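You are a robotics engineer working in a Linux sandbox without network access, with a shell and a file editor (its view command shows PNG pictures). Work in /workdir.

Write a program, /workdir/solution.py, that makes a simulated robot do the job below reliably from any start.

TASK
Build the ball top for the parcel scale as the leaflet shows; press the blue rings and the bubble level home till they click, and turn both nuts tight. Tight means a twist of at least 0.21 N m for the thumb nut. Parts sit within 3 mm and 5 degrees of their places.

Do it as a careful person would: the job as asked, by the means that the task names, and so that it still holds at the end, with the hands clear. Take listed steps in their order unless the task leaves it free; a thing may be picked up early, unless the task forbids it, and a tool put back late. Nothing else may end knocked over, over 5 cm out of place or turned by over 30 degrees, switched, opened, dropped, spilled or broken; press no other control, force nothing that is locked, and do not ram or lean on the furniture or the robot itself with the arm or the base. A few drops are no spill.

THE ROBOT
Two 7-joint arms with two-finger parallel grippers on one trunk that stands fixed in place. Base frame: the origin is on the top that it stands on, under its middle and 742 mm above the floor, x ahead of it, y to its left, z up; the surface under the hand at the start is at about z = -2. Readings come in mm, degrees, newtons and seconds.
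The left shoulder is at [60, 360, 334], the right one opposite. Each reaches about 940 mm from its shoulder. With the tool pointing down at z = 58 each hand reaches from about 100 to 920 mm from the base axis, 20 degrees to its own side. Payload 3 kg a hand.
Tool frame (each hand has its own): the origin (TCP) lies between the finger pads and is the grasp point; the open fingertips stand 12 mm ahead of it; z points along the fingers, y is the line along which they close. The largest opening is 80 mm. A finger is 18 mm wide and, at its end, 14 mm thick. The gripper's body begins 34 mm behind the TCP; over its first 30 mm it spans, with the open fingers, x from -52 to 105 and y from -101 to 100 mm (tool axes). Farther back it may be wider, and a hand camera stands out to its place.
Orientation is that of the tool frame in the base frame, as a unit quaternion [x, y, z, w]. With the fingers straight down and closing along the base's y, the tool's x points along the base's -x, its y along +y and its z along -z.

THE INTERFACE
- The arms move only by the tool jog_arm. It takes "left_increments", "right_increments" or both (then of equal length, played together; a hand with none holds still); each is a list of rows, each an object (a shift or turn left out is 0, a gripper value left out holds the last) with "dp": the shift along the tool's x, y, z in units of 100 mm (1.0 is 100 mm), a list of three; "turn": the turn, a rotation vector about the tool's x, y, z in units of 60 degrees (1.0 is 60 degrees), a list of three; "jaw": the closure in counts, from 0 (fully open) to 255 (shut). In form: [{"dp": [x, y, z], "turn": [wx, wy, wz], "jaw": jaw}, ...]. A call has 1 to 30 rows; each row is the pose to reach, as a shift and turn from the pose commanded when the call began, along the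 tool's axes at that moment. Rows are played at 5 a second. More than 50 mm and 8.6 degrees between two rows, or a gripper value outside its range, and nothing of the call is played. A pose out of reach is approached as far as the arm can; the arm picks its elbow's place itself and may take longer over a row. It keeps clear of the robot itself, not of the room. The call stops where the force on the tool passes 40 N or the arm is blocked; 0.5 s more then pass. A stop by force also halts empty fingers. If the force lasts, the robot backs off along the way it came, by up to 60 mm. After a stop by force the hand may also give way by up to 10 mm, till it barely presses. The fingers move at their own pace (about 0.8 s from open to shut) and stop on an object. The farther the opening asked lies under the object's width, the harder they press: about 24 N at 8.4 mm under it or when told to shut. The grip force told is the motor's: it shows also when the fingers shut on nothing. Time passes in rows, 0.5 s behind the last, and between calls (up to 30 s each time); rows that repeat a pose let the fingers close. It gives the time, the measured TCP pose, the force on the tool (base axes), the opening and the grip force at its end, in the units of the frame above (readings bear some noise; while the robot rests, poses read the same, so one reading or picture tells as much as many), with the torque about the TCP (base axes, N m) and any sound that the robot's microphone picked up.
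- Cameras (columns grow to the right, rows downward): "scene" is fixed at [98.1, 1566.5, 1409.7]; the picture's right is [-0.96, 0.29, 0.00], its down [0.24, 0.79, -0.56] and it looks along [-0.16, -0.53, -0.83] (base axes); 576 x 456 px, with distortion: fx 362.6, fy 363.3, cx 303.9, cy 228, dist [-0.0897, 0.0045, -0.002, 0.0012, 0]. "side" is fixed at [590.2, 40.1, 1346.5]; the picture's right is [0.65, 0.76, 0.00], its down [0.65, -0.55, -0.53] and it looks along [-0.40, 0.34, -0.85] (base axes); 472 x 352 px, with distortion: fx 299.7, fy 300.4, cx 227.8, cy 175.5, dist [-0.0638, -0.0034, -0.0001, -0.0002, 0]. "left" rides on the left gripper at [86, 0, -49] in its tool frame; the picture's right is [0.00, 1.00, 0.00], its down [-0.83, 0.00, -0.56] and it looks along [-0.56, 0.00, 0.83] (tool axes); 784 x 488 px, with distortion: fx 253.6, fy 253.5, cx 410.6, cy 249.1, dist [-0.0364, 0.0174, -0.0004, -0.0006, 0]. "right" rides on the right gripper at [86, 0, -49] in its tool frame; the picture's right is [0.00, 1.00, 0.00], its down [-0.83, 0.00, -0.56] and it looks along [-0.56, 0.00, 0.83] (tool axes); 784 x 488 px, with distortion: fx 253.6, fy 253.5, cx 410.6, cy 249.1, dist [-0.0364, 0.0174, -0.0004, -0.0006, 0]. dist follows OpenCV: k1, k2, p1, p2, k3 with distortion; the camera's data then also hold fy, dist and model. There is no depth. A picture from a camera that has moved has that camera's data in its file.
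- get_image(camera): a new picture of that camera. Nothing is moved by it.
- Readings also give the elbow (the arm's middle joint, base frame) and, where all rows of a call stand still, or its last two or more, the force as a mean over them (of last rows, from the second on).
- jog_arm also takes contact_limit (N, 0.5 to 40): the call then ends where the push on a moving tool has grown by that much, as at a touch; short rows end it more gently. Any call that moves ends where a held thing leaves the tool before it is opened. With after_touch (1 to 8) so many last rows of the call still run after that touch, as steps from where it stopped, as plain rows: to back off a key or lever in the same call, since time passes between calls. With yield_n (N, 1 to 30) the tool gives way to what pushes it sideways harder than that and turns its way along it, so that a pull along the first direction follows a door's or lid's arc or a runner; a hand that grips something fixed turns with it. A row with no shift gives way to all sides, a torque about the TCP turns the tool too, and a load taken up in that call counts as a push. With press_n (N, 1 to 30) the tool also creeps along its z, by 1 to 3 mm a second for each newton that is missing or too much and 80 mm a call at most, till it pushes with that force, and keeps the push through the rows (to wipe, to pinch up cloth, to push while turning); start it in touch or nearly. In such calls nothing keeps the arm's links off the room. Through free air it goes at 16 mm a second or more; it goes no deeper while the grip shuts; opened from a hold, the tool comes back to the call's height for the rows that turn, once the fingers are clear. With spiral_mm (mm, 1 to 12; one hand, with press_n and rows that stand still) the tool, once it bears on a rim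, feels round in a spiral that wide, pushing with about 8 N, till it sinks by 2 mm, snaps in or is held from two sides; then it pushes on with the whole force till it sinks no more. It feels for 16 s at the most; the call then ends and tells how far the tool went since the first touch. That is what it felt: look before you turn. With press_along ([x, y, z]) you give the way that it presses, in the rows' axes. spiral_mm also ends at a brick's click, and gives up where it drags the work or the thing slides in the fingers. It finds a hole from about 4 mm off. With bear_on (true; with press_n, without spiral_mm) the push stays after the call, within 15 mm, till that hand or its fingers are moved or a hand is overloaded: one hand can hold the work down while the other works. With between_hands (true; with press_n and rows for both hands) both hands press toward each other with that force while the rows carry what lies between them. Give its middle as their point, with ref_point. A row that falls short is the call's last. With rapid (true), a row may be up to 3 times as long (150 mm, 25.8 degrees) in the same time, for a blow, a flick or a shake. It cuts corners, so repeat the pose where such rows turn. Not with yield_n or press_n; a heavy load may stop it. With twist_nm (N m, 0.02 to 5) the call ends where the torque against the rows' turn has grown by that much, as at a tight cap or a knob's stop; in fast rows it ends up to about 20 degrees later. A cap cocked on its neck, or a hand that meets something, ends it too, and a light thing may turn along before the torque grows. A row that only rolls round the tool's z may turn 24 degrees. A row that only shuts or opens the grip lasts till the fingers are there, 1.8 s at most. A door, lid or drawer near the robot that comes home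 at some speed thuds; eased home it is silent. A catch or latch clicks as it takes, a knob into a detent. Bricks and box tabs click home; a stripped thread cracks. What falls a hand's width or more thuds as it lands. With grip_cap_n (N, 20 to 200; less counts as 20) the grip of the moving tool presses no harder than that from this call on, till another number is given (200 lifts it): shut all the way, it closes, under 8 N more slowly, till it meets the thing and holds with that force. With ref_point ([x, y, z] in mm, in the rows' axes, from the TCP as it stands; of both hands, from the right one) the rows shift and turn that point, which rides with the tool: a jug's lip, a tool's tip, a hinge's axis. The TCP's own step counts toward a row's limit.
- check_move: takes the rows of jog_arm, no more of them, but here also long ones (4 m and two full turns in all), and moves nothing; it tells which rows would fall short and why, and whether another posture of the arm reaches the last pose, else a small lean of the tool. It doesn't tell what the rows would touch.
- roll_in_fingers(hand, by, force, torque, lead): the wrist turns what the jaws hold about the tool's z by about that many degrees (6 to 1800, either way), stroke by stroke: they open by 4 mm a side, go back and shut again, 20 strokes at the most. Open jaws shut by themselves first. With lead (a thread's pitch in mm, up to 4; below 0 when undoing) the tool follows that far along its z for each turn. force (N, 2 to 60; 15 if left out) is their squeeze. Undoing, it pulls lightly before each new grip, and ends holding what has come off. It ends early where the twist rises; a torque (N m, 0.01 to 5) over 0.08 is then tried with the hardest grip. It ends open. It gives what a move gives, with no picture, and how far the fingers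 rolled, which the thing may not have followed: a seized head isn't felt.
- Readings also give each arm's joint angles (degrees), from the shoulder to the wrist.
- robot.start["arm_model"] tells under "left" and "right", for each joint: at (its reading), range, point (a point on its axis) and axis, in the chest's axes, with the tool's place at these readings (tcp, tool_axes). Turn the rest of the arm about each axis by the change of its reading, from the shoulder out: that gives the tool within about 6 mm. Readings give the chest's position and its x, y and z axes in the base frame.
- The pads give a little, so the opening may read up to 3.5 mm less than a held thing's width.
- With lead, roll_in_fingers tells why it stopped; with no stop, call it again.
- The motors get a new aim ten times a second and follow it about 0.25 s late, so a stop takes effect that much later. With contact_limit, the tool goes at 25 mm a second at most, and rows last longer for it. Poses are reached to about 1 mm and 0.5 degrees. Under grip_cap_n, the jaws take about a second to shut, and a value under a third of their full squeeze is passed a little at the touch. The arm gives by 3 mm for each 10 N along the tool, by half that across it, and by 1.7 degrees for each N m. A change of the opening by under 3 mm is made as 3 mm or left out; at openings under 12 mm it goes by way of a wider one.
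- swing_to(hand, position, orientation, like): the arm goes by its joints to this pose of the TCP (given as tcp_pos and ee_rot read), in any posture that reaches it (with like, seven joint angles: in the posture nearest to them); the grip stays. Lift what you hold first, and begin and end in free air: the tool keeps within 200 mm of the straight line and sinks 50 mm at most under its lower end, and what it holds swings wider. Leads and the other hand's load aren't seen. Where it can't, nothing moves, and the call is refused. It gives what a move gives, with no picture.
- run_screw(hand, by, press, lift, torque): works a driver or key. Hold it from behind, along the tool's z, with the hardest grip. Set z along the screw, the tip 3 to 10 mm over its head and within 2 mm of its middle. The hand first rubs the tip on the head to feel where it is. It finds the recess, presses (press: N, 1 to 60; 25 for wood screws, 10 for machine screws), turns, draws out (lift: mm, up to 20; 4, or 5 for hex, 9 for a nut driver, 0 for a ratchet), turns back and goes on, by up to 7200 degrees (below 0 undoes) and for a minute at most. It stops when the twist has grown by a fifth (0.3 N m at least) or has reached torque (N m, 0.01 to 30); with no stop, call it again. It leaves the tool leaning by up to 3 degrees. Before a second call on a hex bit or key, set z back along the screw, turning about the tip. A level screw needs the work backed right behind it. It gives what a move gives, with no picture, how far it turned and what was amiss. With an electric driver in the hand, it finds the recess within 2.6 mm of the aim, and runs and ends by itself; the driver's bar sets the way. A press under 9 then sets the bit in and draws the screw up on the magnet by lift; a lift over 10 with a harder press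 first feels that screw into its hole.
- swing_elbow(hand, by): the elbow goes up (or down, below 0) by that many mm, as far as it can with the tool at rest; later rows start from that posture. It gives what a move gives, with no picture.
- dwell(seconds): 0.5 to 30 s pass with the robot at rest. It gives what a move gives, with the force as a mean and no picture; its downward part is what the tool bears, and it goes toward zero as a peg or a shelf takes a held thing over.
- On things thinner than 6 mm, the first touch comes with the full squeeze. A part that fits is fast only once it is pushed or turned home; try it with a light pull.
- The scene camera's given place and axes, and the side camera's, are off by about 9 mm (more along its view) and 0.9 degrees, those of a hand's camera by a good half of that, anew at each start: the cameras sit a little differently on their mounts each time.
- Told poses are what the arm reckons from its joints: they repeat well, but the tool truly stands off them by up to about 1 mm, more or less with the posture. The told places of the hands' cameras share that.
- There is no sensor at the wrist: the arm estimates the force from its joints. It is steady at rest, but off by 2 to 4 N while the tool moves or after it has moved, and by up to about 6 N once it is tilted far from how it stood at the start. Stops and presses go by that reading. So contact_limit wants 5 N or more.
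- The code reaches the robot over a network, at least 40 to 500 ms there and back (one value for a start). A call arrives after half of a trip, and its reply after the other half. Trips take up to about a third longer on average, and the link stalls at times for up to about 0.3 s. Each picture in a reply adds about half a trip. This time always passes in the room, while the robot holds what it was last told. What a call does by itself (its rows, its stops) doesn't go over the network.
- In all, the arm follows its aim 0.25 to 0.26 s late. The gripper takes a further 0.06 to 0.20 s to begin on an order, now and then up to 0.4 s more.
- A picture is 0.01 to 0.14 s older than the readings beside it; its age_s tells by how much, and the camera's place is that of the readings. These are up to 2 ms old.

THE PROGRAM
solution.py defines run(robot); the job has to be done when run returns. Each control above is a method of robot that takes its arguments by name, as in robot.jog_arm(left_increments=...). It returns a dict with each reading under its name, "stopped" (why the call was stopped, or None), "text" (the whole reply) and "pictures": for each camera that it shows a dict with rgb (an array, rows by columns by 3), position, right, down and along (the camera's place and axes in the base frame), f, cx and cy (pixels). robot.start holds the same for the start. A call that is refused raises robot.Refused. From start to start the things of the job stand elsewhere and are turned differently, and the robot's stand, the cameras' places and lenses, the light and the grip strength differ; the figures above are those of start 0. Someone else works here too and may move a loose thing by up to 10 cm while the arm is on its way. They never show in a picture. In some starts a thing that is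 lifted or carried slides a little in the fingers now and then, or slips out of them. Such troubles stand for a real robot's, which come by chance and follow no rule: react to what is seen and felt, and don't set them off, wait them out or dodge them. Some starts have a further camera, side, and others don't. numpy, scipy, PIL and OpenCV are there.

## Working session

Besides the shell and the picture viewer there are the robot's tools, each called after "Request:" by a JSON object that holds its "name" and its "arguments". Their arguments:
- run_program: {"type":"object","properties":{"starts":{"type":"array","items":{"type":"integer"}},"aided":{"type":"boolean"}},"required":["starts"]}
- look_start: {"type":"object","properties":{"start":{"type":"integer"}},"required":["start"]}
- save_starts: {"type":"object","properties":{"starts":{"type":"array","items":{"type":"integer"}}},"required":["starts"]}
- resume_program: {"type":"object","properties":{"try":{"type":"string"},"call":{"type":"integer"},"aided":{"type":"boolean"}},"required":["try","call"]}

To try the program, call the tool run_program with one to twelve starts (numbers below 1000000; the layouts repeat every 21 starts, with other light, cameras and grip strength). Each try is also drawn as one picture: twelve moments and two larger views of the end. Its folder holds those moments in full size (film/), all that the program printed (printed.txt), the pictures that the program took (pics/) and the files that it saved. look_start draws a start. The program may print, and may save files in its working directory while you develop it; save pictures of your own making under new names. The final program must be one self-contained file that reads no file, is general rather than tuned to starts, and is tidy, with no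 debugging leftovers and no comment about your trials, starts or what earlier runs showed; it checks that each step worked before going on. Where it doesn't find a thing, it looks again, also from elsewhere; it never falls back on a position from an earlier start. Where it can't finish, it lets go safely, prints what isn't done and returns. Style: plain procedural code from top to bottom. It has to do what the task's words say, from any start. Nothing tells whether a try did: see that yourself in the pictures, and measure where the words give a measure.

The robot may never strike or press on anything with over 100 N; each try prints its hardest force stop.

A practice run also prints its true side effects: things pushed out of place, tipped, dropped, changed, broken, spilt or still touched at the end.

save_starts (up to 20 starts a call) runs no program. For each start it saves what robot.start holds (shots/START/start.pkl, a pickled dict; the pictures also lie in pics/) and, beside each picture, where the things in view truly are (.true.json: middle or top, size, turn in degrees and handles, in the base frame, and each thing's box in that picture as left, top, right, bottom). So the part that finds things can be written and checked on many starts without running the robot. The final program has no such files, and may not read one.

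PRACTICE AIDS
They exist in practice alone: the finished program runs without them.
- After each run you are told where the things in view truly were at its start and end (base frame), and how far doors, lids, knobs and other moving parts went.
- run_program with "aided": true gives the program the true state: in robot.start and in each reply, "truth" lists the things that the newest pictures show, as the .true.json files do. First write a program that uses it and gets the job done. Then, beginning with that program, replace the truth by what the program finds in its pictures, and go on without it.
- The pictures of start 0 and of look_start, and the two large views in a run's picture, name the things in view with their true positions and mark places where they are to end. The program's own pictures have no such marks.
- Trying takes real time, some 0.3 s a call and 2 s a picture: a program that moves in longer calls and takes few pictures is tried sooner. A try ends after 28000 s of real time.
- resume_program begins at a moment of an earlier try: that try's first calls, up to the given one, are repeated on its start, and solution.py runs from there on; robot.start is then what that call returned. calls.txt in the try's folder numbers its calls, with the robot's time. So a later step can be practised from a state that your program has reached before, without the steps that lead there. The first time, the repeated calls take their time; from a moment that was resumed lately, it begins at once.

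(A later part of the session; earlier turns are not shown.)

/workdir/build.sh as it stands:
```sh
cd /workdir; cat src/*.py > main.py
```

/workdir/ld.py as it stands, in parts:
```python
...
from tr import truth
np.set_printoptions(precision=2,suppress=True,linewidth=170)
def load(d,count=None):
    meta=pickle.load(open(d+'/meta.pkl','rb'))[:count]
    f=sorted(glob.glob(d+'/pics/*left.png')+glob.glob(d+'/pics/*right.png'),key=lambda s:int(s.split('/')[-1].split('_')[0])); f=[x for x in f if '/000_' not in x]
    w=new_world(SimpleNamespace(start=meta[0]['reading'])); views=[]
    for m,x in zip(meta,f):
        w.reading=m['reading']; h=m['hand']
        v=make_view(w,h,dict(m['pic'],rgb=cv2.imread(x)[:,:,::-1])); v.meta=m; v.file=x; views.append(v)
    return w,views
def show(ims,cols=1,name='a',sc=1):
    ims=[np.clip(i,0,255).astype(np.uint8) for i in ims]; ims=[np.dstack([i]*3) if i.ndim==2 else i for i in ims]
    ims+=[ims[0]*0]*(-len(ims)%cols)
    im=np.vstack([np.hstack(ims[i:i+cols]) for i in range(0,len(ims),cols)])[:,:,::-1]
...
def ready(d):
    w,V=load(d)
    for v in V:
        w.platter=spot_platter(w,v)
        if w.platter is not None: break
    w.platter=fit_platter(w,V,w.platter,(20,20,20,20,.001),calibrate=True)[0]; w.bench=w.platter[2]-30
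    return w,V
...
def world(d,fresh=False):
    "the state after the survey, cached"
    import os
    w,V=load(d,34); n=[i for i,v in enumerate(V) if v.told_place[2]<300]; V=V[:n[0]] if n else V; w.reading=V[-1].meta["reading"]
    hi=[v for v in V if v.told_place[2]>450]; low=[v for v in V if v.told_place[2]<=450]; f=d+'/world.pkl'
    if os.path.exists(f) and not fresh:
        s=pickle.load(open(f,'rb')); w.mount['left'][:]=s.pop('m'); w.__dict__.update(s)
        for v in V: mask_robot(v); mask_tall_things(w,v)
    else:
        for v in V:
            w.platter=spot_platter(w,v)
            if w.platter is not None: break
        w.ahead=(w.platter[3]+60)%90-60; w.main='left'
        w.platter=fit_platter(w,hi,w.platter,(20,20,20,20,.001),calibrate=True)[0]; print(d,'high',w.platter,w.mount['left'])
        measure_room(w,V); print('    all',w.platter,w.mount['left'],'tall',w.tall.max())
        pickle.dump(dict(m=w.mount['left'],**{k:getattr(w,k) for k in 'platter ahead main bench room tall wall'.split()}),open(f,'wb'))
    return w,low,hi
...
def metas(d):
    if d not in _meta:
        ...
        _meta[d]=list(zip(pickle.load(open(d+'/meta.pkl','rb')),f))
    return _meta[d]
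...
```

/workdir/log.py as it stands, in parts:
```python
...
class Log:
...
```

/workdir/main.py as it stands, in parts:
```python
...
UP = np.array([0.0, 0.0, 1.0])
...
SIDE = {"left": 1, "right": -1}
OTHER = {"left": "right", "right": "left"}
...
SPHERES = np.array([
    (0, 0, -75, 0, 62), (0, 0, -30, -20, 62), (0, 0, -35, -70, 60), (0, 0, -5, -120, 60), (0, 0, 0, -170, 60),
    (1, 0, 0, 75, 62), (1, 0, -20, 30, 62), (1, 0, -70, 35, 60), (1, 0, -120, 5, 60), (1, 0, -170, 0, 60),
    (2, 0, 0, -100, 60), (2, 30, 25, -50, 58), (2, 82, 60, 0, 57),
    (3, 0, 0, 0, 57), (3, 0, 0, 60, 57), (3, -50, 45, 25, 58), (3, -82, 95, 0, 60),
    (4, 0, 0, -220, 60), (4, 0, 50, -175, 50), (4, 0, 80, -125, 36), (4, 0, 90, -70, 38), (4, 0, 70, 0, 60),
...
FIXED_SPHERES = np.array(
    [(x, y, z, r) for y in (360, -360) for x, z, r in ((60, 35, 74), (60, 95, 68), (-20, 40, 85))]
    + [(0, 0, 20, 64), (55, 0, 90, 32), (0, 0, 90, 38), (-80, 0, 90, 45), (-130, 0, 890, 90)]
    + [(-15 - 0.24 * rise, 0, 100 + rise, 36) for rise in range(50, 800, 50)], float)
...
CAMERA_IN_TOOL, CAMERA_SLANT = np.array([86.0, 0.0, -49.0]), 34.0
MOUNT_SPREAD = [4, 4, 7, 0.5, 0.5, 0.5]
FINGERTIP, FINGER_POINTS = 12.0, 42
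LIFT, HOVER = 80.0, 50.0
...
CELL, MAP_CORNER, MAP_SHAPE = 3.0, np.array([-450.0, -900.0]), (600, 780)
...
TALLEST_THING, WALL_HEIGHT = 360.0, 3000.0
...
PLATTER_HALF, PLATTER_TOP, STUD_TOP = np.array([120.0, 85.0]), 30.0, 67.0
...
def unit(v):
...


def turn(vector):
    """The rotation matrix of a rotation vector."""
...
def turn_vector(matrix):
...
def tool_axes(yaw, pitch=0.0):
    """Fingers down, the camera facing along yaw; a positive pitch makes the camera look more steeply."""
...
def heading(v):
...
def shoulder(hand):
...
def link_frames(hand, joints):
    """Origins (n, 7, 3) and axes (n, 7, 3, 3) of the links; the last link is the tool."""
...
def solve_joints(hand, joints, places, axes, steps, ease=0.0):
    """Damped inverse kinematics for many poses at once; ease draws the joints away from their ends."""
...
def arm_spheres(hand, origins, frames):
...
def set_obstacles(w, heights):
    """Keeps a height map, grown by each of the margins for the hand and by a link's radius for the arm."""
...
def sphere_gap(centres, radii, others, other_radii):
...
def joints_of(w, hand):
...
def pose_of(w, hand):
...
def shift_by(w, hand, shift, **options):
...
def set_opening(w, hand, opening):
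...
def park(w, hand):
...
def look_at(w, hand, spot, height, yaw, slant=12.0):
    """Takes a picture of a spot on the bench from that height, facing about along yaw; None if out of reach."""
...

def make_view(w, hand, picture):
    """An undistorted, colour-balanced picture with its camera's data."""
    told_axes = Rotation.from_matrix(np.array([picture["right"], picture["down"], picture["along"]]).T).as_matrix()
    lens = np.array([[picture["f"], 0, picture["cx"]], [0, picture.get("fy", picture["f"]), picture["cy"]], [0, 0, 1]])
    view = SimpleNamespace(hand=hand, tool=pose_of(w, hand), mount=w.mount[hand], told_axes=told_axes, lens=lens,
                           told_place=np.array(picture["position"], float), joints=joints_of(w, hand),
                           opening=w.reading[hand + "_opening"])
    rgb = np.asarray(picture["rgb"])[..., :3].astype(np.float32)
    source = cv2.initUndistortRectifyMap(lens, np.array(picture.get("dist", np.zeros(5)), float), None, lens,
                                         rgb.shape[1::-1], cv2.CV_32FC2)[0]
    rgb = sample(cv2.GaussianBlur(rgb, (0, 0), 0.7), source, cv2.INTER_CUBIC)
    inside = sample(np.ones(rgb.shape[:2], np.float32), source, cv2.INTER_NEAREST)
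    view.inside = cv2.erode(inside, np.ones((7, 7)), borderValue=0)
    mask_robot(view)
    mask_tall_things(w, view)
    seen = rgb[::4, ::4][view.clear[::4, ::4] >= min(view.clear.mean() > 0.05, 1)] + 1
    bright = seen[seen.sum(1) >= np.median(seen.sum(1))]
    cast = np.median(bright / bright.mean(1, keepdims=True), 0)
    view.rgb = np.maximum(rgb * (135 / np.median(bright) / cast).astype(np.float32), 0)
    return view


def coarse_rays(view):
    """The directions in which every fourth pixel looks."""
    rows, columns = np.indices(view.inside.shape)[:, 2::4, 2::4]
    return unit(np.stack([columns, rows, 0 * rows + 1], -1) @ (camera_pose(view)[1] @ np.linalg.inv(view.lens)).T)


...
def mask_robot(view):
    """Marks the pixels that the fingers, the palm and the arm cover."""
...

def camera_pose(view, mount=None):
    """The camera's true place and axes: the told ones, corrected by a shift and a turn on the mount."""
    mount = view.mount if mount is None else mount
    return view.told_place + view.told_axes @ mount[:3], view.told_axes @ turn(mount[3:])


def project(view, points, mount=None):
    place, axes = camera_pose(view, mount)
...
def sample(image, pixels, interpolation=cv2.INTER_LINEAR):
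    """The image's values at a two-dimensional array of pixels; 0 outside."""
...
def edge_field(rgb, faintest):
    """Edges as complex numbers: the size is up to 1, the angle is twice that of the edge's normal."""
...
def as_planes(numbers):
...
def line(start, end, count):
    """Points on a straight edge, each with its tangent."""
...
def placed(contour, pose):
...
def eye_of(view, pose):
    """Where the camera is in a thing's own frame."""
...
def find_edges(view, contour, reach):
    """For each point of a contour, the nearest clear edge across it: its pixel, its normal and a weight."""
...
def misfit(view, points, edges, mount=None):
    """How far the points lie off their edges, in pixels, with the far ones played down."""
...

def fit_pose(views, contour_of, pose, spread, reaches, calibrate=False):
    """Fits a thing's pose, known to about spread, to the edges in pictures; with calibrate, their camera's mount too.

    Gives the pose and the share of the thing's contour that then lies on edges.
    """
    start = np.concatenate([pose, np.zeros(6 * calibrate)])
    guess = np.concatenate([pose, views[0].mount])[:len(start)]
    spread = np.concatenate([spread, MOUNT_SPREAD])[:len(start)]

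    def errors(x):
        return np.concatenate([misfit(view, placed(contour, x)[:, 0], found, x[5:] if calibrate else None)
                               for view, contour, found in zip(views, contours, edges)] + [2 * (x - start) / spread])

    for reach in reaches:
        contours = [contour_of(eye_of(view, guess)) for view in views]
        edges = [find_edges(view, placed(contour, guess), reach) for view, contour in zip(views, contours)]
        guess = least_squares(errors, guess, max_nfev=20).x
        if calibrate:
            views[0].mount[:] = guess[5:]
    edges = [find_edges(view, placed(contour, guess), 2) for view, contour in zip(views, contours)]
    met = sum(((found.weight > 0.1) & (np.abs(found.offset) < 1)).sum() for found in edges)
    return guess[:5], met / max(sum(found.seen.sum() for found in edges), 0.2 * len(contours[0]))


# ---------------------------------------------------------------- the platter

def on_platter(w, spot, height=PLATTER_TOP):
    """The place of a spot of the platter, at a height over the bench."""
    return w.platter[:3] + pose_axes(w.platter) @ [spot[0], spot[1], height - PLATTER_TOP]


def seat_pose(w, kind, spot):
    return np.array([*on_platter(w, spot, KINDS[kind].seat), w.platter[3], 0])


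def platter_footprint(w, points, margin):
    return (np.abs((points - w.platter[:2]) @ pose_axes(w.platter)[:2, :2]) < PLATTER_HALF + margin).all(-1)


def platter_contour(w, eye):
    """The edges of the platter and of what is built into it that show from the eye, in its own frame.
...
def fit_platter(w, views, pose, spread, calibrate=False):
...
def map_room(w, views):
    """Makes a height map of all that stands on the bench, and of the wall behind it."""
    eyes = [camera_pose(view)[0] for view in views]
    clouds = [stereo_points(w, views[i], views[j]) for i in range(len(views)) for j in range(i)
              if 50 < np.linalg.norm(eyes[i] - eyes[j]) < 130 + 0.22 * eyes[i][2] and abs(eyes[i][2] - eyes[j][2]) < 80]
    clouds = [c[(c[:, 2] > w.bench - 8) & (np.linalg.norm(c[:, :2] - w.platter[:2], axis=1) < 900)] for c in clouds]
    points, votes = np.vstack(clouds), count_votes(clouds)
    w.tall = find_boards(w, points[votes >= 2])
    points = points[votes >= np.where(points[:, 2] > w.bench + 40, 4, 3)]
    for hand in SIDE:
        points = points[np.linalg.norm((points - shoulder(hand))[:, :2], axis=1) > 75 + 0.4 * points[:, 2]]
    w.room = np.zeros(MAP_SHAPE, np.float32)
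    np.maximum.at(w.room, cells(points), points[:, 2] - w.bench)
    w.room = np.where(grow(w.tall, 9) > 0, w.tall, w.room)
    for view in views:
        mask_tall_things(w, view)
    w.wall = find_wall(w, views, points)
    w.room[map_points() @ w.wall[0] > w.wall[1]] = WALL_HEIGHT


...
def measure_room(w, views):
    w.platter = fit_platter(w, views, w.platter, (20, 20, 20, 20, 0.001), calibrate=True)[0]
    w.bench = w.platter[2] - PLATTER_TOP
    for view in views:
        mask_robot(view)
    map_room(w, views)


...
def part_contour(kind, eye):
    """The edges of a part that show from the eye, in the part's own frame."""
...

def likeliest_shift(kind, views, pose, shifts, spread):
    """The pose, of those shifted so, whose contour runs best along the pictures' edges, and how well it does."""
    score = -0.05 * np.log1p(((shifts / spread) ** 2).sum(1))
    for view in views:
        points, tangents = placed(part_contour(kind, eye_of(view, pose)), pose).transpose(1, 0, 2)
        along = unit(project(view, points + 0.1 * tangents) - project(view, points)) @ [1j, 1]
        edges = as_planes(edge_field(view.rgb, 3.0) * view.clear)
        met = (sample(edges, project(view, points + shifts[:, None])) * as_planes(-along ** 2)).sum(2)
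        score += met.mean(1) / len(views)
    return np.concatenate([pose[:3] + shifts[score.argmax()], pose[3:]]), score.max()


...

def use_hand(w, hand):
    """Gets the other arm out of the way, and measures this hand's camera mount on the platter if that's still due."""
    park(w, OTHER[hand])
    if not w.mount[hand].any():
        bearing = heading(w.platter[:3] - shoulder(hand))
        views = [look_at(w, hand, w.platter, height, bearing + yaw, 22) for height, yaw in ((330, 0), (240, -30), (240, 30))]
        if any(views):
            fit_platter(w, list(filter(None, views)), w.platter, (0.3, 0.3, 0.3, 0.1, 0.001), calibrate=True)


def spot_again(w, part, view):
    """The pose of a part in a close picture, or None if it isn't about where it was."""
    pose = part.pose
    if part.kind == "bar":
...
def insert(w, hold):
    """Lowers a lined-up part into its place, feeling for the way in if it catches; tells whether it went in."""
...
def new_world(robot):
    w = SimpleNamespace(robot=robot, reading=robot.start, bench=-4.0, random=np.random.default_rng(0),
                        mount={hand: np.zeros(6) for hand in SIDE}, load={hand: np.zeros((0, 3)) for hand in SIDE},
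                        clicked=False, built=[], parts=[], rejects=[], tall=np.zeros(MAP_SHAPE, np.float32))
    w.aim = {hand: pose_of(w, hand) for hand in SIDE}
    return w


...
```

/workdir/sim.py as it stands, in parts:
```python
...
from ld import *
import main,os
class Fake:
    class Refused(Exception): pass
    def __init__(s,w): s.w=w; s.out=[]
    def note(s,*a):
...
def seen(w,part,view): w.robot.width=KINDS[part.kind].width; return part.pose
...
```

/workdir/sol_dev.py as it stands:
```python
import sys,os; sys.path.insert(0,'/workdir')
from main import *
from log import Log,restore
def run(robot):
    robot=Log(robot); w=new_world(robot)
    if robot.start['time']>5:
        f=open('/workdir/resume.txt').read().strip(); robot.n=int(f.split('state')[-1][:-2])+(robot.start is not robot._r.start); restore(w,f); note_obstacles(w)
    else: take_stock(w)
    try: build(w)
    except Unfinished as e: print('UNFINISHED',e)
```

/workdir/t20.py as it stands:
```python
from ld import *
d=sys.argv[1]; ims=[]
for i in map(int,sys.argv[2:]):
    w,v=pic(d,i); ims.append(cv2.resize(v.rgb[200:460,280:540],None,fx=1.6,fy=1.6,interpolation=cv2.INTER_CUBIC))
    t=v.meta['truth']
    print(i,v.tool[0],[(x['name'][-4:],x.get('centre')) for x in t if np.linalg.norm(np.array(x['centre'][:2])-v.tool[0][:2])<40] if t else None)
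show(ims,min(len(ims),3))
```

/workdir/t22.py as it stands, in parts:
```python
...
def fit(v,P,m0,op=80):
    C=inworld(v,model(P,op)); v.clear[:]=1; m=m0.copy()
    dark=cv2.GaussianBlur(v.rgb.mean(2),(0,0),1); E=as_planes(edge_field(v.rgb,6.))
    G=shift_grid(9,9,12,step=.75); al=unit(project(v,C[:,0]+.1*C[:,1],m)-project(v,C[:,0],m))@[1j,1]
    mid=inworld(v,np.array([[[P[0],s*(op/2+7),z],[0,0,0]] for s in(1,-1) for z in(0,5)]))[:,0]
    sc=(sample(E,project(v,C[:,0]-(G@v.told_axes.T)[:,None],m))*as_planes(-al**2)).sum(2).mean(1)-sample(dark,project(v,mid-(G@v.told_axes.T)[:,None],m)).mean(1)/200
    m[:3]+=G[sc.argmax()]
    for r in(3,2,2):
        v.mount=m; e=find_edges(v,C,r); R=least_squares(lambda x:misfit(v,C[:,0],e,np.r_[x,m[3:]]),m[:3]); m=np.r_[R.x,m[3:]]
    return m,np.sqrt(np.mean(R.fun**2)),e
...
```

View /workdir/v/a.png

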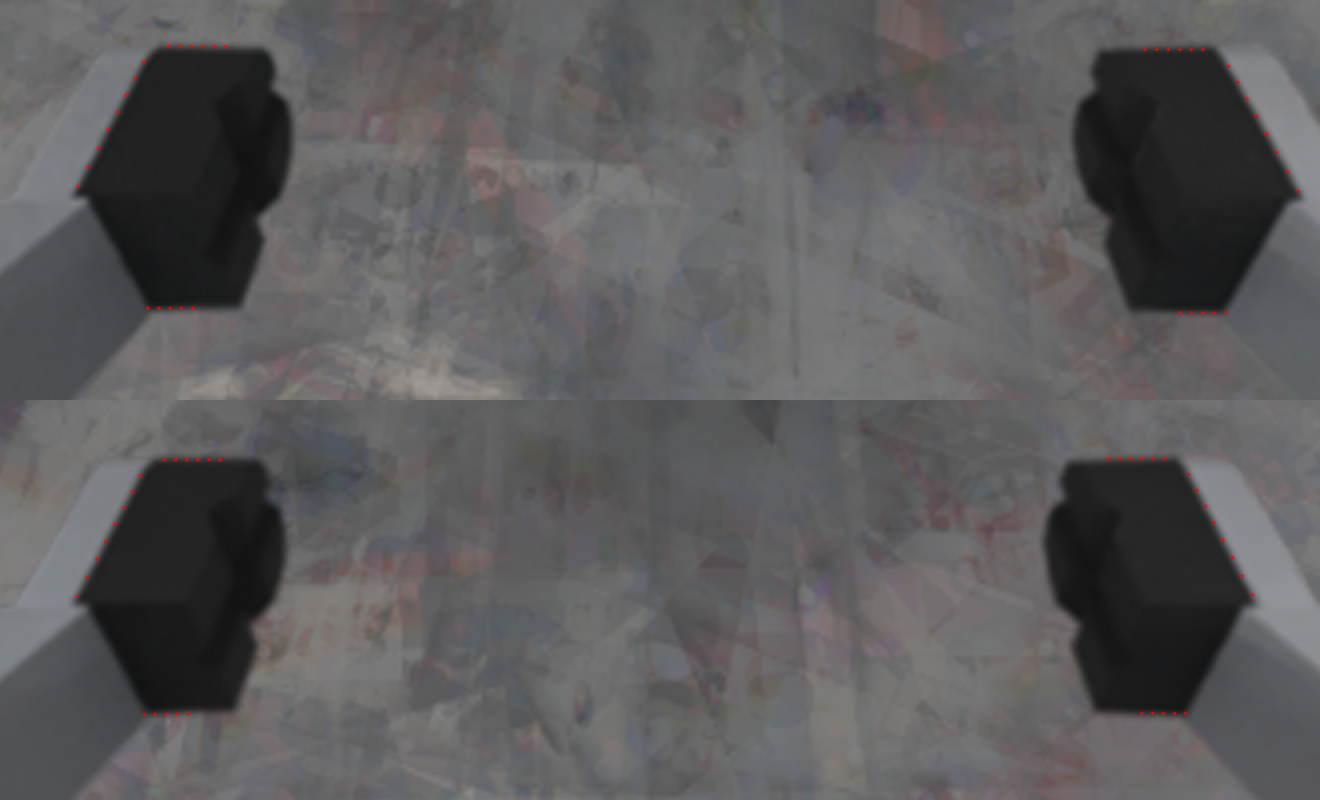

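```bash
cd /workdir && cp -r src src_bak1 && python - <<'E'
import re
def sub(f,a,b,n=1):
    s=open(f).read(); assert s.count(a)>=1,(f,a); open(f,'w').write(s.replace(a,b) if n==0 else s.replace(a,b,n))
open('ed.py','w').write('''def sub(f,a,b):
    import glob
    f=glob.glob('src/'+f+'*')[0] if f[0].isdigit() else f
    s=open(f).read(); assert s.count(a)==1,(f,s.count(a),a); open(f,'w').write(s.replace(a,b))
def fun(f,name,text):
    "replace a whole function"
    import glob,re
    f=glob.glob('src/'+f+'*')[0]; s=open(f).read(); m=re.search(r'^def '+name+r'\\(.*?(?=^\\n\\n\\S|\\Z)',s,re.S|re.M); assert m,name
    open(f,'w').write(s[:m.start()]+text.lstrip('\\n')+s[m.end():] if text else s[:m.start()-2]+s[m.end():])
''')
from ed import *
sub('40','''    told_axes = Rotation.from_matrix(np.array([picture["right"], picture["down"], picture["along"]]).T).as_matrix()
''','''    (place, axes), (offset, slant) = told_camera(picture), w.bracket[hand]
''')
sub('40','''    view = SimpleNamespace(hand=hand, tool=pose_of(w, hand), mount=w.mount[hand], told_axes=told_axes, lens=lens,
                           told_place=np.array(picture["position"], float), joints=joints_of(w, hand),
                           opening=w.reading[hand + "_opening"])
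''','''    view = SimpleNamespace(hand=hand, tool=(place - axes @ slant.T @ offset, axes @ slant.T), bracket=(offset, slant),
                           mount=w.mount[hand], lens=lens, joints=joints_of(w, hand),
                           opening=w.reading[hand + "_opening"])
''')
sub('40','''def make_view(w, hand, picture):''','''def told_camera(picture):
    axes = np.array([picture["right"], picture["down"], picture["along"]]).T
    return np.array(picture["position"], float), Rotation.from_matrix(axes).as_matrix()


def told_bracket(w, hand):
    """The camera's place and axes in the tool frame, as the robot tells them."""
    (place, axes), (tcp, tool) = told_camera(w.reading["pictures"][hand]), pose_of(w, hand)
    return (place - tcp) @ tool, tool.T @ axes


def make_view(w, hand, picture):''')
fun('40','camera_pose','''
def camera_pose(view, mount=None):
    """The camera's true place and axes: the told ones, corrected by the mount's shift and its turn about the TCP."""
    mount = view.mount if mount is None else mount
    axes = view.tool[1] @ turn(mount[3:])
    return view.tool[0] + view.tool[1] @ mount[:3] + axes @ view.bracket[0], axes @ view.bracket[1]
''')
fun('40','fit_pose','''
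def fit_pose(views, contour_of, pose, spread, reaches, calibrate=False):
    """Fits a thing's pose, known to about spread, to the edges in pictures; with calibrate, their mount's turn too.

    Gives the pose and the share of the thing's contour that then lies on edges.
    """
    mount, start = views[0].mount, np.concatenate([pose, np.zeros(3 * calibrate)])
    guess = np.concatenate([pose, mount[3:]])[:len(start)]
    spread = np.concatenate([spread, [MOUNT_TURN] * 3])[:len(start)]

    def errors(x):
        tried = np.concatenate([mount[:3], x[5:]]) if calibrate else None
        return np.concatenate([misfit(view, placed(contour, x)[:, 0], found, tried)
                               for view, contour, found in zip(views, contours, edges)] + [2 * (x - start) / spread])

    for reach in reaches:
        contours = [contour_of(eye_of(view, guess)) for view in views]
        edges = [find_edges(view, placed(contour, guess), reach) for view, contour in zip(views, contours)]
        guess = least_squares(errors, guess, max_nfev=20).x
        if calibrate:
            mount[3:] = guess[5:]
    edges = [find_edges(view, placed(contour, guess), 2) for view, contour in zip(views, contours)]
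    met = sum(((found.weight > 0.1) & (np.abs(found.offset) < 1)).sum() for found in edges)
    return guess[:5], met / max(sum(found.seen.sum() for found in edges), 0.2 * len(contours[0]))


def best_shift(views, contour_of, pose, shifts, spread):
    """The pose, of those shifted so, whose contour runs best along the pictures' edges, and how well it does."""
    score = -0.05 * np.log1p(((shifts / spread) ** 2).sum(1))
    for view in views:
        points, tangents = placed(contour_of(eye_of(view, pose)), pose).transpose(1, 0, 2)
        along = unit(project(view, points + 0.1 * tangents) - project(view, points)) @ [1j, 1]
        edges = as_planes(edge_field(view.rgb, 3.0) * view.clear)
        met = (sample(edges, project(view, points + shifts[:, None])) * as_planes(-along ** 2)).sum(2)
        score += met.mean(1) / len(views)
    return np.concatenate([pose[:3] + shifts[score.argmax()], pose[3:]]), score.max()


def shift_grid(*reaches, step=0.5):
    return np.stack(np.meshgrid(*(np.arange(-r, r + step / 2, step) for r in reaches)), -1).reshape(-1, 3)


def measure_mount(views):
    """Finds the camera's shift on its mount from the dark blocks of the wide open fingers."""
    blocks = np.vstack([line(*np.multiply(edge, (1, side, 1)), 7) for edge in BLOCK_EDGES for side in (1, -1)])
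    rgb = np.median([view.rgb for view in views], 0)
    steady = SimpleNamespace(**{**vars(views[0]), "tool": (np.zeros(3), np.eye(3)), "clear": views[0].inside})
    steady.rgb, shifts = np.clip(rgb, 45, 80), shift_grid(12, 12, 22, step=1) @ steady.bracket[1].T
    pose = best_shift([steady], lambda eye: blocks, np.zeros(5), shifts, 20)[0]
    steady.rgb = rgb
    steady.mount[:3] -= fit_pose([steady], lambda eye: blocks, pose, (9, 9, 9, 0.01, 0.01), (4, 2, 2))[0][:3]
    for view in views:
        mask_robot(view)
''')
sub('00','MOUNT_SPREAD = [4, 4, 7, 0.5, 0.5, 0.5]\n','''MOUNT_TURN = 0.5
# The edges of a wide open finger's dark block that the hand's camera sees, in the tool frame.
BLOCK_EDGES = [((6.9, 43, 11), (6.9, 49.5, 11)), ((-6.9, 42, -6.5), (-6.9, 47, -6.5)),
               ((6.9, 50.55, 10), (6.9, 50.55, -4.5))]
''')
fun('60','likeliest_shift','''
def likeliest_shift(kind, views, pose, shifts, spread):
    return best_shift(views, lambda eye: part_contour(kind, eye), pose, shifts, spread)
''')
fun('60','shift_grid','')
sub('55','''    w.platter = fit_platter(w, views, w.platter, (20, 20, 20, 20, 0.001), calibrate=True)[0]
    w.bench = w.platter[2] - PLATTER_TOP
    for view in views:
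        mask_robot(view)
''','''    measure_mount(views)
    w.platter = fit_platter(w, views, w.platter, (20, 20, 20, 20, 0.001), calibrate=True)[0]
    w.bench = w.platter[2] - PLATTER_TOP
''')
sub('55','''    for hand in SIDE:
        shift_by(w, hand, max(TALL''','''    for hand in SIDE:
        measure_mount([make_view(w, hand, w.reading["pictures"][hand])])
    for hand in SIDE:
        shift_by(w, hand, max(TALL''')
sub('90','''    w.aim = {hand: pose_of(w, hand) for hand in SIDE}
''','''    w.aim = {hand: pose_of(w, hand) for hand in SIDE}
    w.bracket = {hand: told_bracket(w, hand) for hand in SIDE}
''')
fun('70','use_hand','''
def use_hand(w, hand):
    """Gets the other arm out of the way, and measures this hand's camera mount on the platter if that's still due."""
    park(w, OTHER[hand])
    if not w.mount[hand][3:].any():
        set_opening(w, hand, 80)
        bearing = heading(w.platter[:3] - shoulder(hand))
        views = [look_at(w, hand, w.platter, height, bearing + yaw, 22) for height, yaw in ((330, 0), (240, -30), (240, 30))]
        views = list(filter(None, views))
        if views:
            measure_mount(views)
            fit_platter(w, views, w.platter, (0.5, 0.5, 0.5, 0.1, 0.001), calibrate=True)
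''')
sub('ld.py','np.set_printoptions(','''import main
_s=pickle.load(open('/workdir/shots/0/start.pkl','rb')); _b={h:told_bracket(SimpleNamespace(reading=_s),h) for h in SIDE}; _tb=main.told_bracket
main.told_bracket=lambda w,h: _tb(w,h) if h in (w.reading.get('pictures') or {}) else _b[h]
np.set_printoptions(''')
s=open('ld.py').read().replace('v.told_place[2]','camera_pose(v)[0][2]').replace('''    else:
        for v in V:
            w.platter''','''    else:
        measure_mount(V[:1])
        for v in V:
            w.platter'''); open('ld.py','w').write(s)
E
sh build.sh; cat > t24.py <<'E'
from ld import *
A=[];B=[]
for f in sorted(glob.glob('shots/*/start.pkl')):
    s=pickle.load(open(f,'rb')); w=new_world(SimpleNamespace(start=s))
    for h in SIDE:
        v=make_view(w,h,s['pictures'][h]); measure_mount([v]); m=w.mount[h][:3].copy(); measure_mount([v]); B.append(w.bracket[h][0])
        blocks = np.vstack([line(*np.multiply(edge, (1, side, 1)), 7) for edge in BLOCK_EDGES for side in (1, -1)]); v.clear=v.inside; v.tool=np.zeros(3),np.eye(3); e=find_edges(v,blocks,3)
        A.append([*(m@v.bracket[1]),np.abs(w.mount[h][:3]-m).max(),np.sqrt(np.mean(e.offset**2)),sample(v.rgb,project(v,np.array([[[6.9,46,3.]]]))).mean(),sample(v.rgb,project(v,np.array([[[6.9,52.5,3.]]]))).mean()])
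A=np.array(A); print(A.mean(0),A.std(0),A.min(0),A.max(0),sep='\n'); print(np.ptp(B[::2],axis=0),np.ptp(B[1::2],axis=0))
E
python t24.py; cat mk.py; rm runs/*/world.pkl; (python mk.py runs/021_start1 runs/021_start2 runs/022_start3 > s1.txt &  python mk.py runs/014_start{5,8,9,48} > s2.txt; wait); cat s1.txt s2.txt
```

```text
[  0.47   0.11   0.03   0.13   0.66  33.13 121.55]
[ 3.02  3.02  5.98  0.53  0.36  5.15 17.23]
[ -7.01  -8.   -13.05   0.     0.13  22.21  85.16]
[  8.76   7.33  17.86   4.37   1.42  51.61 176.67]
[0.7 0.7 0.6] [0.7  0.6  0.57]
from ld import *
for d in sys.argv[1:]: world(d)
runs/021_start1 high [404.43 521.78  23.89 259.51   0.  ] [-2.51 -2.48 -4.84  0.34  0.1   0.04]
    all [405.21 521.76  23.15 259.43   0.  ] [-2.47 -2.39 -4.88  0.35  0.04  0.05] tall 273.6558
runs/021_start2 high [469.26 410.2   22.51 236.86   0.  ] [ 0.9  -0.67 -6.31  0.02  0.24  0.13]
    all [468.89 410.21  24.01 236.95   0.  ] [ 0.94 -0.55 -6.36  0.06  0.24  0.1 ] tall 274.91238
runs/022_start3 high [286.99 133.05  24.44 174.01  -0.  ] [ 3.24  2.75 -4.95 -0.46 -0.16 -0.15]
    all [287.03 132.93  24.94 173.97  -0.  ] [ 3.26  2.59 -4.83 -0.46 -0.14 -0.11] tall 273.41235
runs/014_start5 high [272.33 380.2   26.09  90.98   0.  ] [ 4.26  1.96 -6.48  0.09 -0.26  0.11]
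    all [271.31 380.22  27.1   91.     0.  ] [ 4.31  2.03 -6.5   0.11 -0.16  0.1 ] tall 274.2959
runs/014_start8 high [228.96  51.36  20.51 167.73  -0.  ] [-0.63  6.07 -4.61  0.08 -0.16 -0.36]
    all [229.64  51.7   20.95 167.73   0.  ] [-0.54  5.93 -4.82  0.05 -0.22 -0.38] tall 274.95255
runs/014_start9 high [511.73 484.28  23.95 231.05  -0.  ] [ 1.27  6.13 -4.64 -0.23  0.1   0.04]
    all [511.81 484.62  24.08 231.08  -0.  ] [ 1.22  6.12 -4.7  -0.26  0.13  0.  ] tall 273.14334
runs/014_start48 high [461.14 488.45  20.56  53.24   0.  ] [13.69 -1.36 -6.61 -0.01 -0.11  0.76]
    all [461.61 488.88  20.93  53.26  -0.  ] [13.8  -0.87 -6.79 -0.   -0.13  0.76] tall 272.01996
```

```bash
cd /workdir && grep -B1 -A3 "^74 swing_to" runs/022_start2/log.txt | cut -c1-170| head -8; grep -B1 -A2 "^9[23] swing_to" runs/022_start3/log.txt | cut -c1-170; grep -B1 -A22 "^141 swing_to" runs/022_start3/log.txt | cut -c1-200; cat t12.py
```

```text
74 143s/149 jog_a l [270.9 518.5  98.2] F [-1  2 -1] Mz 0.05 op 36.8 q [   9   14  -55  151 -150  -24 -162] 
74 swing_to left REFUSED it found no way there; nothing moved [529.7 466.5  99.2] [-12.9  14.2   0.1 141.    0.3  24.8  -5.7]
74 swing_to left REFUSED it found no way there; nothing moved [493.6 530.8 103.3] [ -2.   14.1 -27.3 146.1 -74.8   0.7 -84.1]
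75 146s/153 swing l [407.2 517.3  92.8] F [-2  0 -1] Mz -0.26 op 36.8 q [   3   14  -40  148 -113  -11 -123] dq 1
75 swing_to left REFUSED it found no way there; nothing moved [493.6 530.8 103.3] [ -2.   14.1 -27.3 146.1 -74.8   0.7 -84.1]
76 148s/155 swing l [457.9 524.   97.9] F [-3  0  0] Mz -0.25 op 36.8 q [   0   14  -33  147  -94   -5 -103] dq 0
92 173s/184 jog_a l [314.3 -51.1 101.4] F [-2 -1 -1] Mz -0.01 op 36.4 q [ 55  14   3 141  -2  25   0] 
92 swing_to left REFUSED it found no way there; nothing moved [206.5 121.9 135.7] [ 127.2   16.2  -78.2  148.8 -148.4  -31.5   75.9]
93 176s/188 swing l [286.3 -63.9 117.6] F [-2 -1  1] Mz 0.2 op 36.4 q [ 90  15 -36 144 -77  -3  40] dq 2
93 swing_to left REFUSED it found no way there; nothing moved [206.5 121.9 135.7] [ 127.2   16.2  -78.2  148.8 -148.4  -31.5   75.9]
94 178s/191 swing l [228.4   1.7 116. ] F [-2  0  2] Mz 0.19 op 36.4 q [ 109   16  -58  146 -113  -18   58] dq 1
95 180s/193 swing l [206.3 122.4 135.7] F [-2  0 -1] Mz 0.18 op 36.4 q [ 128   17  -79  149 -148  -32   75] dq 1
141 263s/273 jog_a l [279.7 379.3 102.9] F [-1  0  0] Mz 0.05 op 36.1 q [ 17   2   4 164 138 -18 -48] 
141 swing_to left REFUSED it found no way there; nothing moved [371.8 176.4 101.6] [127.3  15.4 -85.4 164.2  14.   14.2  72.7]
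141 swing_to left REFUSED it found no way there; nothing moved [391.  292.1  85.4] [ 72.3   8.8 -40.6 164.1  76.1  -2.2  12.3]
142 265s/276 swing l [350.4 353.6  92. ] F [-2  1  0] Mz 0.16 op 36.1 q [ 44   5 -17 165 105 -10 -16] dq 2
143 267s/277 swing l [391.  291.4  85.4] F [-2  1  0] Mz 0.08 op 36.1 q [ 69   8 -38 164  75  -3  13] dq 3
144 269s/280 swing l [371.5 176.1 101.2] F [-1  0  0] Mz 0.2 op 36.1 q [127  16 -85 164  17  14  70] dq 3
145 pic 45 left
   held cup 0.58 [ 1.   1.2 -0.1] [ 0. -0.]
   platter 0.72 [-1.2 -0.  -0.3 -0.2]
146 271s/283 jog_a l [370.3 174.1  69.4] F [-1  0  2] Mz 0.0 op 36.1 q [102  17 -58 163  20   8  69] 
147 pic 46 left
   held cup 0.78 [ 0.6 -0.1 -0.4] [-0.   0.1]
   platter 0.5 [ 0.7 -0.6 -0.5  0.5]
148 275s/290 swing l [370.8  73.  115. ] F [-1  0  0] Mz 0.13 op 36.1 q [108  10 -61 153  -5  22  88] dq 2
149 277s/292 swing l [359.4 -18.6 102.6] F [0 0 1] Mz 0.09 op 36.1 q [ 92  17 -36 142  -5  24  92] dq 1
150 279s/294 jog_a l [359.2 -18.6  37.2] F [-2 -1  1] Mz 0.13 op 36.1 q [ 85  28 -28 140   2  15  88] 
151 281s/296 jog_a l conta=6 [359.6 -18.9  22.3] F [-1  0  3] Mz 0.14 op 36.1 q [ 83  30 -26 139   3  13  88]  stopped in row 9 (left hand): F changed by as much as was asked; cp now lies on the row's
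152 283s/297 jog_a l [359.6 -18.9  22.2] F [-1  0  2] Mz 0.15 op 46.2 q [ 83  30 -26 139   3  13  88] 
153 285s/298 jog_a l [359.  -18.5 102. ] F [-1 -1  1] Mz 0.12 op 46.2 q [ 92  17 -36 142  -5  23  92] 
154 286s/299 jog_a l [359.2 -18.5 101.8] F [-1 -1  1] Mz 0.12 op 80.1 q [ 92  17 -36 142  -5  23  92] 
155 289s/300 swing l [314.8 104.1 206.8] F [0 0 0] Mz 0.13 op 80.1 q [ 44  -8   1 146   0  64   0] dq 1
156 pic 47 left
157 292s/303 swing l [300.7 164.8 228.9] F [0 0 2] Mz 0.0 op 80.1 q [ 40 -34   0 168  -5  48 -71] dq 1
158 pic 48 left
159 295s/305 swing l [273.7 165.8 228.8] F [0 0 1] Mz 0.15 op 80.1 q [ 43 -38   1 169  -2  52 -26] dq 0
from ld import *
import re
seen=set()
for d in sys.argv[1:]:
    for l in open(d+'/log.txt'):
        if 'REFUSED' in l: h=l.split()[2]; g=np.array(re.findall(r'\[([^]]*)\]',l)[1].split(),float); ok=False
        elif ' q [' in l: h={'l':'left','r':'right'}[l.split()[3]]; g=np.array(re.search(r' q \[([^]]*)\]',l)[1].split(),float); ok=True
        else: continue
        o,f=link_frames(h,g); c=arm_spheres(h,o,f); r=SPHERES[:,4]
        gs=[sphere_gap(c[:,20:],r[20:],c[:,:10],r[:10]),sphere_gap(c[:,25:],r[25:],c[:,10:19],r[10:19]),sphere_gap(c[:,10:],r[10:],FIXED_SPHERES[:,:3],FIXED_SPHERES[:,3])]
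        if min(gs)<50 and tuple(g) not in seen: print(l.split()[0],'swing' in l,'ok ' if ok else 'REF',g.round().astype(int),o[0,6].round(),[int(x[0]) for x in gs],'yaw',round(heading(-f[0,6,:,0])))
        seen.add(tuple(g))
```

```bash
cd /workdir && grep -n "def measure_mount\|def best_shift\|def told_bracket" src/*.py && python - <<'E'
from ld import *
ims=[cv2.imread(metas('runs/022_start3')[i][1])[:,:,::-1] for i in (45,46)]
show(ims,2,sc=.8)
E
```

```text
src/40_camera.py:14:def told_bracket(w, hand):
src/40_camera.py:248:def best_shift(views, contour_of, pose, shifts, spread):
src/40_camera.py:264:def measure_mount(views):
```

View /workdir/v/a.png

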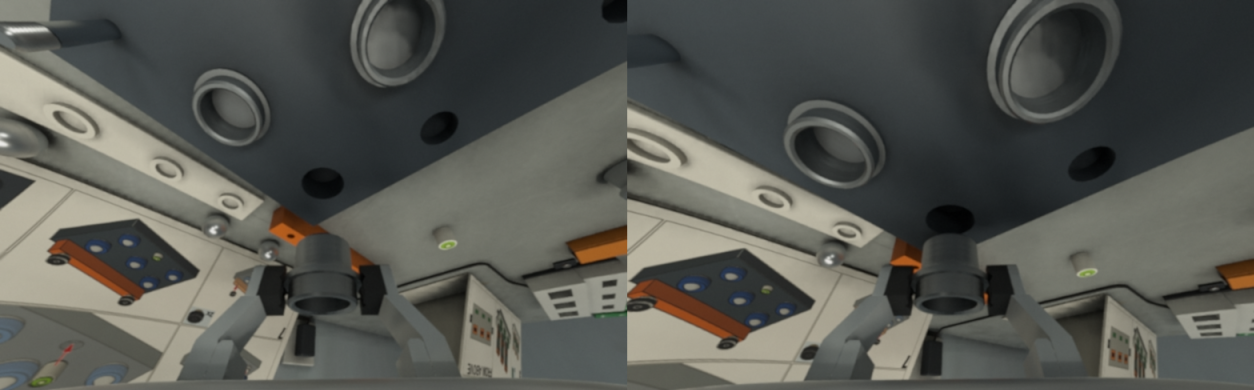

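```bash
cd /workdir && cat > solution.py <<'E'
import sys,os; sys.path.insert(0,'/workdir')
from main import *
from log import Log,restore
def run(robot):
    R=robot; robot=Log(robot); w=new_world(robot); set_obstacles(w,np.full(MAP_SHAPE,TALLEST_THING))
    for hand in SIDE: shift_by(w, hand, max(TALLEST_THING + 50 - w.aim[hand][0][2], 0) * UP)
    park(w,'left')
    def probe(h,yaw,pitch,z,bearing=0,show=False):
        p0,a0=w.aim[h]; a=tool_axes(yaw,pitch); D=np.arange(300,70,-8); P=[shoulder('left')+turn([0,0,bearing])@[d,0,z] for d in D]
        rows=[dict(dp=(a0.T@(p-p0)/100).tolist(),turn=(turn_vector(a0.T@a)/60).tolist()) for p in P]
        r=R.check_move(**{h+'_increments':rows}); t=r['text']
        if show: print(t[:900])
        import re
        m=re.search(r'row (\d+)[^\n]*',t); k=int(m.group(1))-1 if m else len(D)-1
        q=joints_of(w,h)
        for s in np.linspace(0,1,30): q=solve_joints(h,q,p0+s*(P[0]-p0),a0@turn(s*turn_vector(a0.T@a)),4)[0]
        for p in P[:k+1]: q=solve_joints(h,q,p,a,4)[0]
        c=arm_spheres(h,*link_frames(h,q)); rr=SPHERES[:,4]; o=arm_spheres(OTHER[h],*link_frames(OTHER[h],joints_of(w,OTHER[h])))[0]
        gs=[sphere_gap(c[:,20:],rr[20:],c[:,:10],rr[:10]),sphere_gap(c[:,10:34],rr[10:34],FIXED_SPHERES[:,:3],FIXED_SPHERES[:,3]),sphere_gap(c[:,34:],rr[34:],FIXED_SPHERES[:,:3],FIXED_SPHERES[:,3]),sphere_gap(c[:,10:],rr[10:],o,rr)]
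        print(h,yaw,pitch,z,bearing,'d',D[k],q[0].round().astype(int),[int(g[0]) for g in gs],m and m.group(0)[:110])
    probe('right',170,0,20,show=True)
    for a in [(170,-24,20),(0,0,20),(0,24,20),(0,48,20),(0,48,100),(90,0,20),(-90,48,20,-90),(-90,24,20,-90),(-90,0,20,-90),(90,-24,20,-90),(-45,48,20,-45)]: probe('right',*a)
    park(w,'right'); look_at(w,'left',(450,360),560,0)
    for a in [(0,0,20),(0,24,20),(0,48,20),(0,48,100),(175,0,20),(175,-24,20),(90,0,20),(0,36,20,-90)]: probe('left',*a)
E
```

```text
(no output)
```

Request:
{"name": "run_program", "arguments": {"starts": [3], "aided": true}}

```text
start 3: the program ran to its end; ended at 15 s after 26 calls; force stops 0; side effects: none; picture: runs/023_start3/film.png
truly, at the start (base frame, mm): ball top platter middle [287.0, 132.0, 28.0], turned 174.0 degrees; ball cup middle [282.0, 381.0, 11.0], turned 56.0 degrees; steel ball middle [507.0, 145.0, 7.0], turned 13.0 degrees; ball cup middle [279.0, 278.0, 11.0], turned -99.0 degrees; steel ball middle [512.0, 267.0, 7.0], turned -25.0 degrees; ball cup middle [314.0, -53.0, 11.0], turned -22.0 degrees; steel ball middle [296.0, -121.0, 7.0], turned -168.0 degrees; ball cup middle [196.0, 369.0, 11.0], turned 88.0 degrees; steel ball middle [499.0, 6.0, 7.0], turned 95.0 degrees; ball cup middle [378.0, 289.0, 11.0], turned -166.0 degrees; steel ball middle [511.0, 213.0, 7.0], turned 106.0 degrees; stop bar middle [458.0, 291.0, 8.0], turned -96.0 degrees; retaining ring middle [229.0, -69.0, 0.0], turned -20.0 degrees; retaining ring middle [251.0, -6.0, 0.0], turned -92.0 degrees; retaining ring middle [392.0, -100.0, 0.0], turned -15.0 degrees; retaining ring middle [157.0, -174.0, 0.0], turned -31.0 degrees
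truly, at the end (base frame, mm): ball top platter middle [287.0, 132.0, 28.0], turned 174.0 degrees; ball cup middle [282.0, 381.0, 11.0], turned 56.0 degrees; steel ball middle [507.0, 145.0, 7.0], turned 13.0 degrees; ball cup middle [279.0, 278.0, 11.0], turned -99.0 degrees; steel ball middle [512.0, 267.0, 7.0], turned -25.0 degrees; ball cup middle [314.0, -53.0, 11.0], turned -22.0 degrees; steel ball middle [296.0, -121.0, 7.0], turned -168.0 degrees; ball cup middle [196.0, 369.0, 11.0], turned 88.0 degrees; steel ball middle [499.0, 6.0, 7.0], turned 95.0 degrees; ball cup middle [378.0, 289.0, 11.0], turned -166.0 degrees; steel ball middle [511.0, 213.0, 7.0], turned 106.0 degrees; stop bar middle [458.0, 291.0, 8.0], turned -96.0 degrees; retaining ring middle [229.0, -69.0, 0.0], turned -20.0 degrees; retaining ring middle [251.0, -6.0, 0.0], turned -92.0 degrees; retaining ring middle [392.0, -100.0, 0.0], turned -15.0 degrees; retaining ring middle [157.0, -174.0, 0.0], turned -31.0 degrees
 15, 16, 17, 18, 19, 20, 21, 22, 23, 24, 25, 26, 27, 28, 29 (row 14: the arm would meet the robot's bod
right -90 48 20 -90 d 300 [ 66  24  20 151 162  42 -11] [127, -56, -35, 205] row 1, 2, 3, 4, 5, 6, 7, 8, 9, 10, 11, 12, 13, 14, 15, 16, 17, 18, 19, 20, 21, 22, 23, 24, 25, 26, 27, 28, 29 
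right -90 24 20 -90 d 300 [105  27 -10 136 162   6  23] [204, -42, -12, 106] row 1, 2, 3, 4, 5, 6, 7, 8, 9, 10, 11, 12, 13, 14, 15, 16, 17, 18, 19, 20, 21, 22, 23, 24, 25, 26, 27, 28, 29 
right -90 0 20 -90 d 300 [146  35 -44 143  68  26 118] [218, -65, -9, 123] row 1, 2, 3, 4, 5, 6, 7, 8, 9, 10, 11, 12, 13, 14, 15, 16, 17, 18, 19, 20, 21, 22, 23, 24, 25, 26, 27, 28, 29 
right 90 -24 20 -90 d 300 [ 116   27  -18  137  153    8 -141] [196, -41, -14, 100] row 1, 2, 3, 4, 5, 6, 7, 8, 9, 10, 11, 12, 13, 14, 15, 16, 17, 18, 19, 20, 21, 22, 23, 24, 25, 26, 27, 28, 29 
right -45 48 20 -45 d 124 [ 45  50  35 110  70  19  44] [367, 12, 29, 21] row 23, 24, 25, 26, 27, 28, 29 (row 23: the arm would meet the robot's body; short by 9.0 mm and 0.0 degrees; 
left 0 0 20 0 d 204 [  0   8   0 172   0 -14   0] [94, 135, 234, 447] row 13, 14, 15, 16, 17, 18, 19, 20, 21, 22, 23, 24, 25, 26, 27, 28, 29 (row 13: the arm would meet the robot's
left 0 24 20 0 d 164 [  0   7   0 172   0  19   0] [71, 58, 124, 446] row 18, 19, 20, 21, 22, 23, 24, 25, 26, 27, 28, 29 (row 18: the arm would meet the robot's body; short by 10.0
left 0 48 20 0 d 124 [  0  17   0 168   0  43   0] [21, 12, 29, 448] row 23, 24, 25, 26, 27, 28, 29 (row 23: the arm would meet the robot's body; short by 6.0 mm and 0.0 degrees; 
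left 0 48 100 0 d 108 [  0  -9   0 172   0  61   0] [21, 63, 47, 461] row 25, 26, 27, 28, 29 (row 25: joint 4 at its end (1 is at the shoulder); short by 8.0 mm and 0.0 degrees; no
left 175 0 20 0 d 148 [ 40  16 -17 171 143   7  56] [16, 38, 41, 374] row 20, 21, 22, 23, 24, 25, 26, 27, 28, 29 (row 20: the arm would meet the robot's body; short by 7.0 mm and 0
left 175 -24 20 0 d 300 [ 15  17 -12 156   4  32 118] [178, 164, 200, 424] row 1, 2, 3, 4, 5, 6, 7, 8, 9, 10, 11, 12, 13, 14, 15, 16, 17, 18, 19, 20, 21, 22, 23, 24, 25, 26, 27, 28, 29 
left 90 0 20 0 d 196 [ 17   6 -19 172  -9 -14  96] [84, 134, 242, 441] row 14, 15, 16, 17, 18, 19, 20, 21, 22, 23, 24, 25, 26, 27, 28, 29 (row 14: the arm would meet the robot's bod
left 0 36 20 -90 d 196 [ 27  17  45 172  70  24   0] [58, 21, 82, 272] row 14, 15, 16, 17, 18, 19, 20, 21, 22, 23, 24, 25, 26, 27, 28, 29 (row 14: the arm would meet the robot's bod
```

```bash
cd /workdir && cp sol_dev.py solution.py; sed -e 's/row [0-9, ]*(/(/' runs/023_start3/printed.txt | cut -c1-330 | head -9
```

```text
right hand would fall short: (row 20: the arm would meet the robot's body; short by 9.0 mm and 0.0 degrees; no clear posture reaches the last pose from here)
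right 170 0 20 0 d 148 [ 58  63  28  74 -33  51 -76] [367, 36, 41, 9] (row 20: the arm would meet the robot's body; short by 9.0 mm and 0
right 170 -24 20 0 d 300 [  56   87   27   24   -5   78 -110] [394, 134, 198, 163] (row 1: the arm is stretched; short by 5.0 mm and 1.0 degrees; no clear post
right 0 0 20 0 d 204 [ 63  62  16  70 -18  51  83] [380, 12, 97, 28] (row 13: the arm would meet the robot's
right 0 24 20 0 d 300 [56 83 20 30  0 80 61] [399, 135, 194, 147] (row 1: the arm is stretched; short by 25.0 
right 0 48 20 0 d 300 [46 82 29 39  7 89 57] [404, 168, 192, 176] (row 1: the arm is stret
right 0 48 100 0 d 300 [43 75 35 44  4 90 61] [404, 183, 194, 171] (row 1: the arm is stretched; short by 81.0 
right 90 0 20 0 d 196 [ 59  63  23  70 -26  51  -3] [375, 16, 89, 29] (row 14: the arm would meet the robot's bod
right -90 48 20 -90 d 300 [ 66  24  20 151 162  42 -11] [127, -56, -35, 205] row 1, 2, 3, 4, 5, 6, 7, 8, 9, 10, 11, 12, 13, 14, 15, 16, 17, 18, 19, 20, 21, 22, 23, 24, 25, 26, 27, 28, 29 
```

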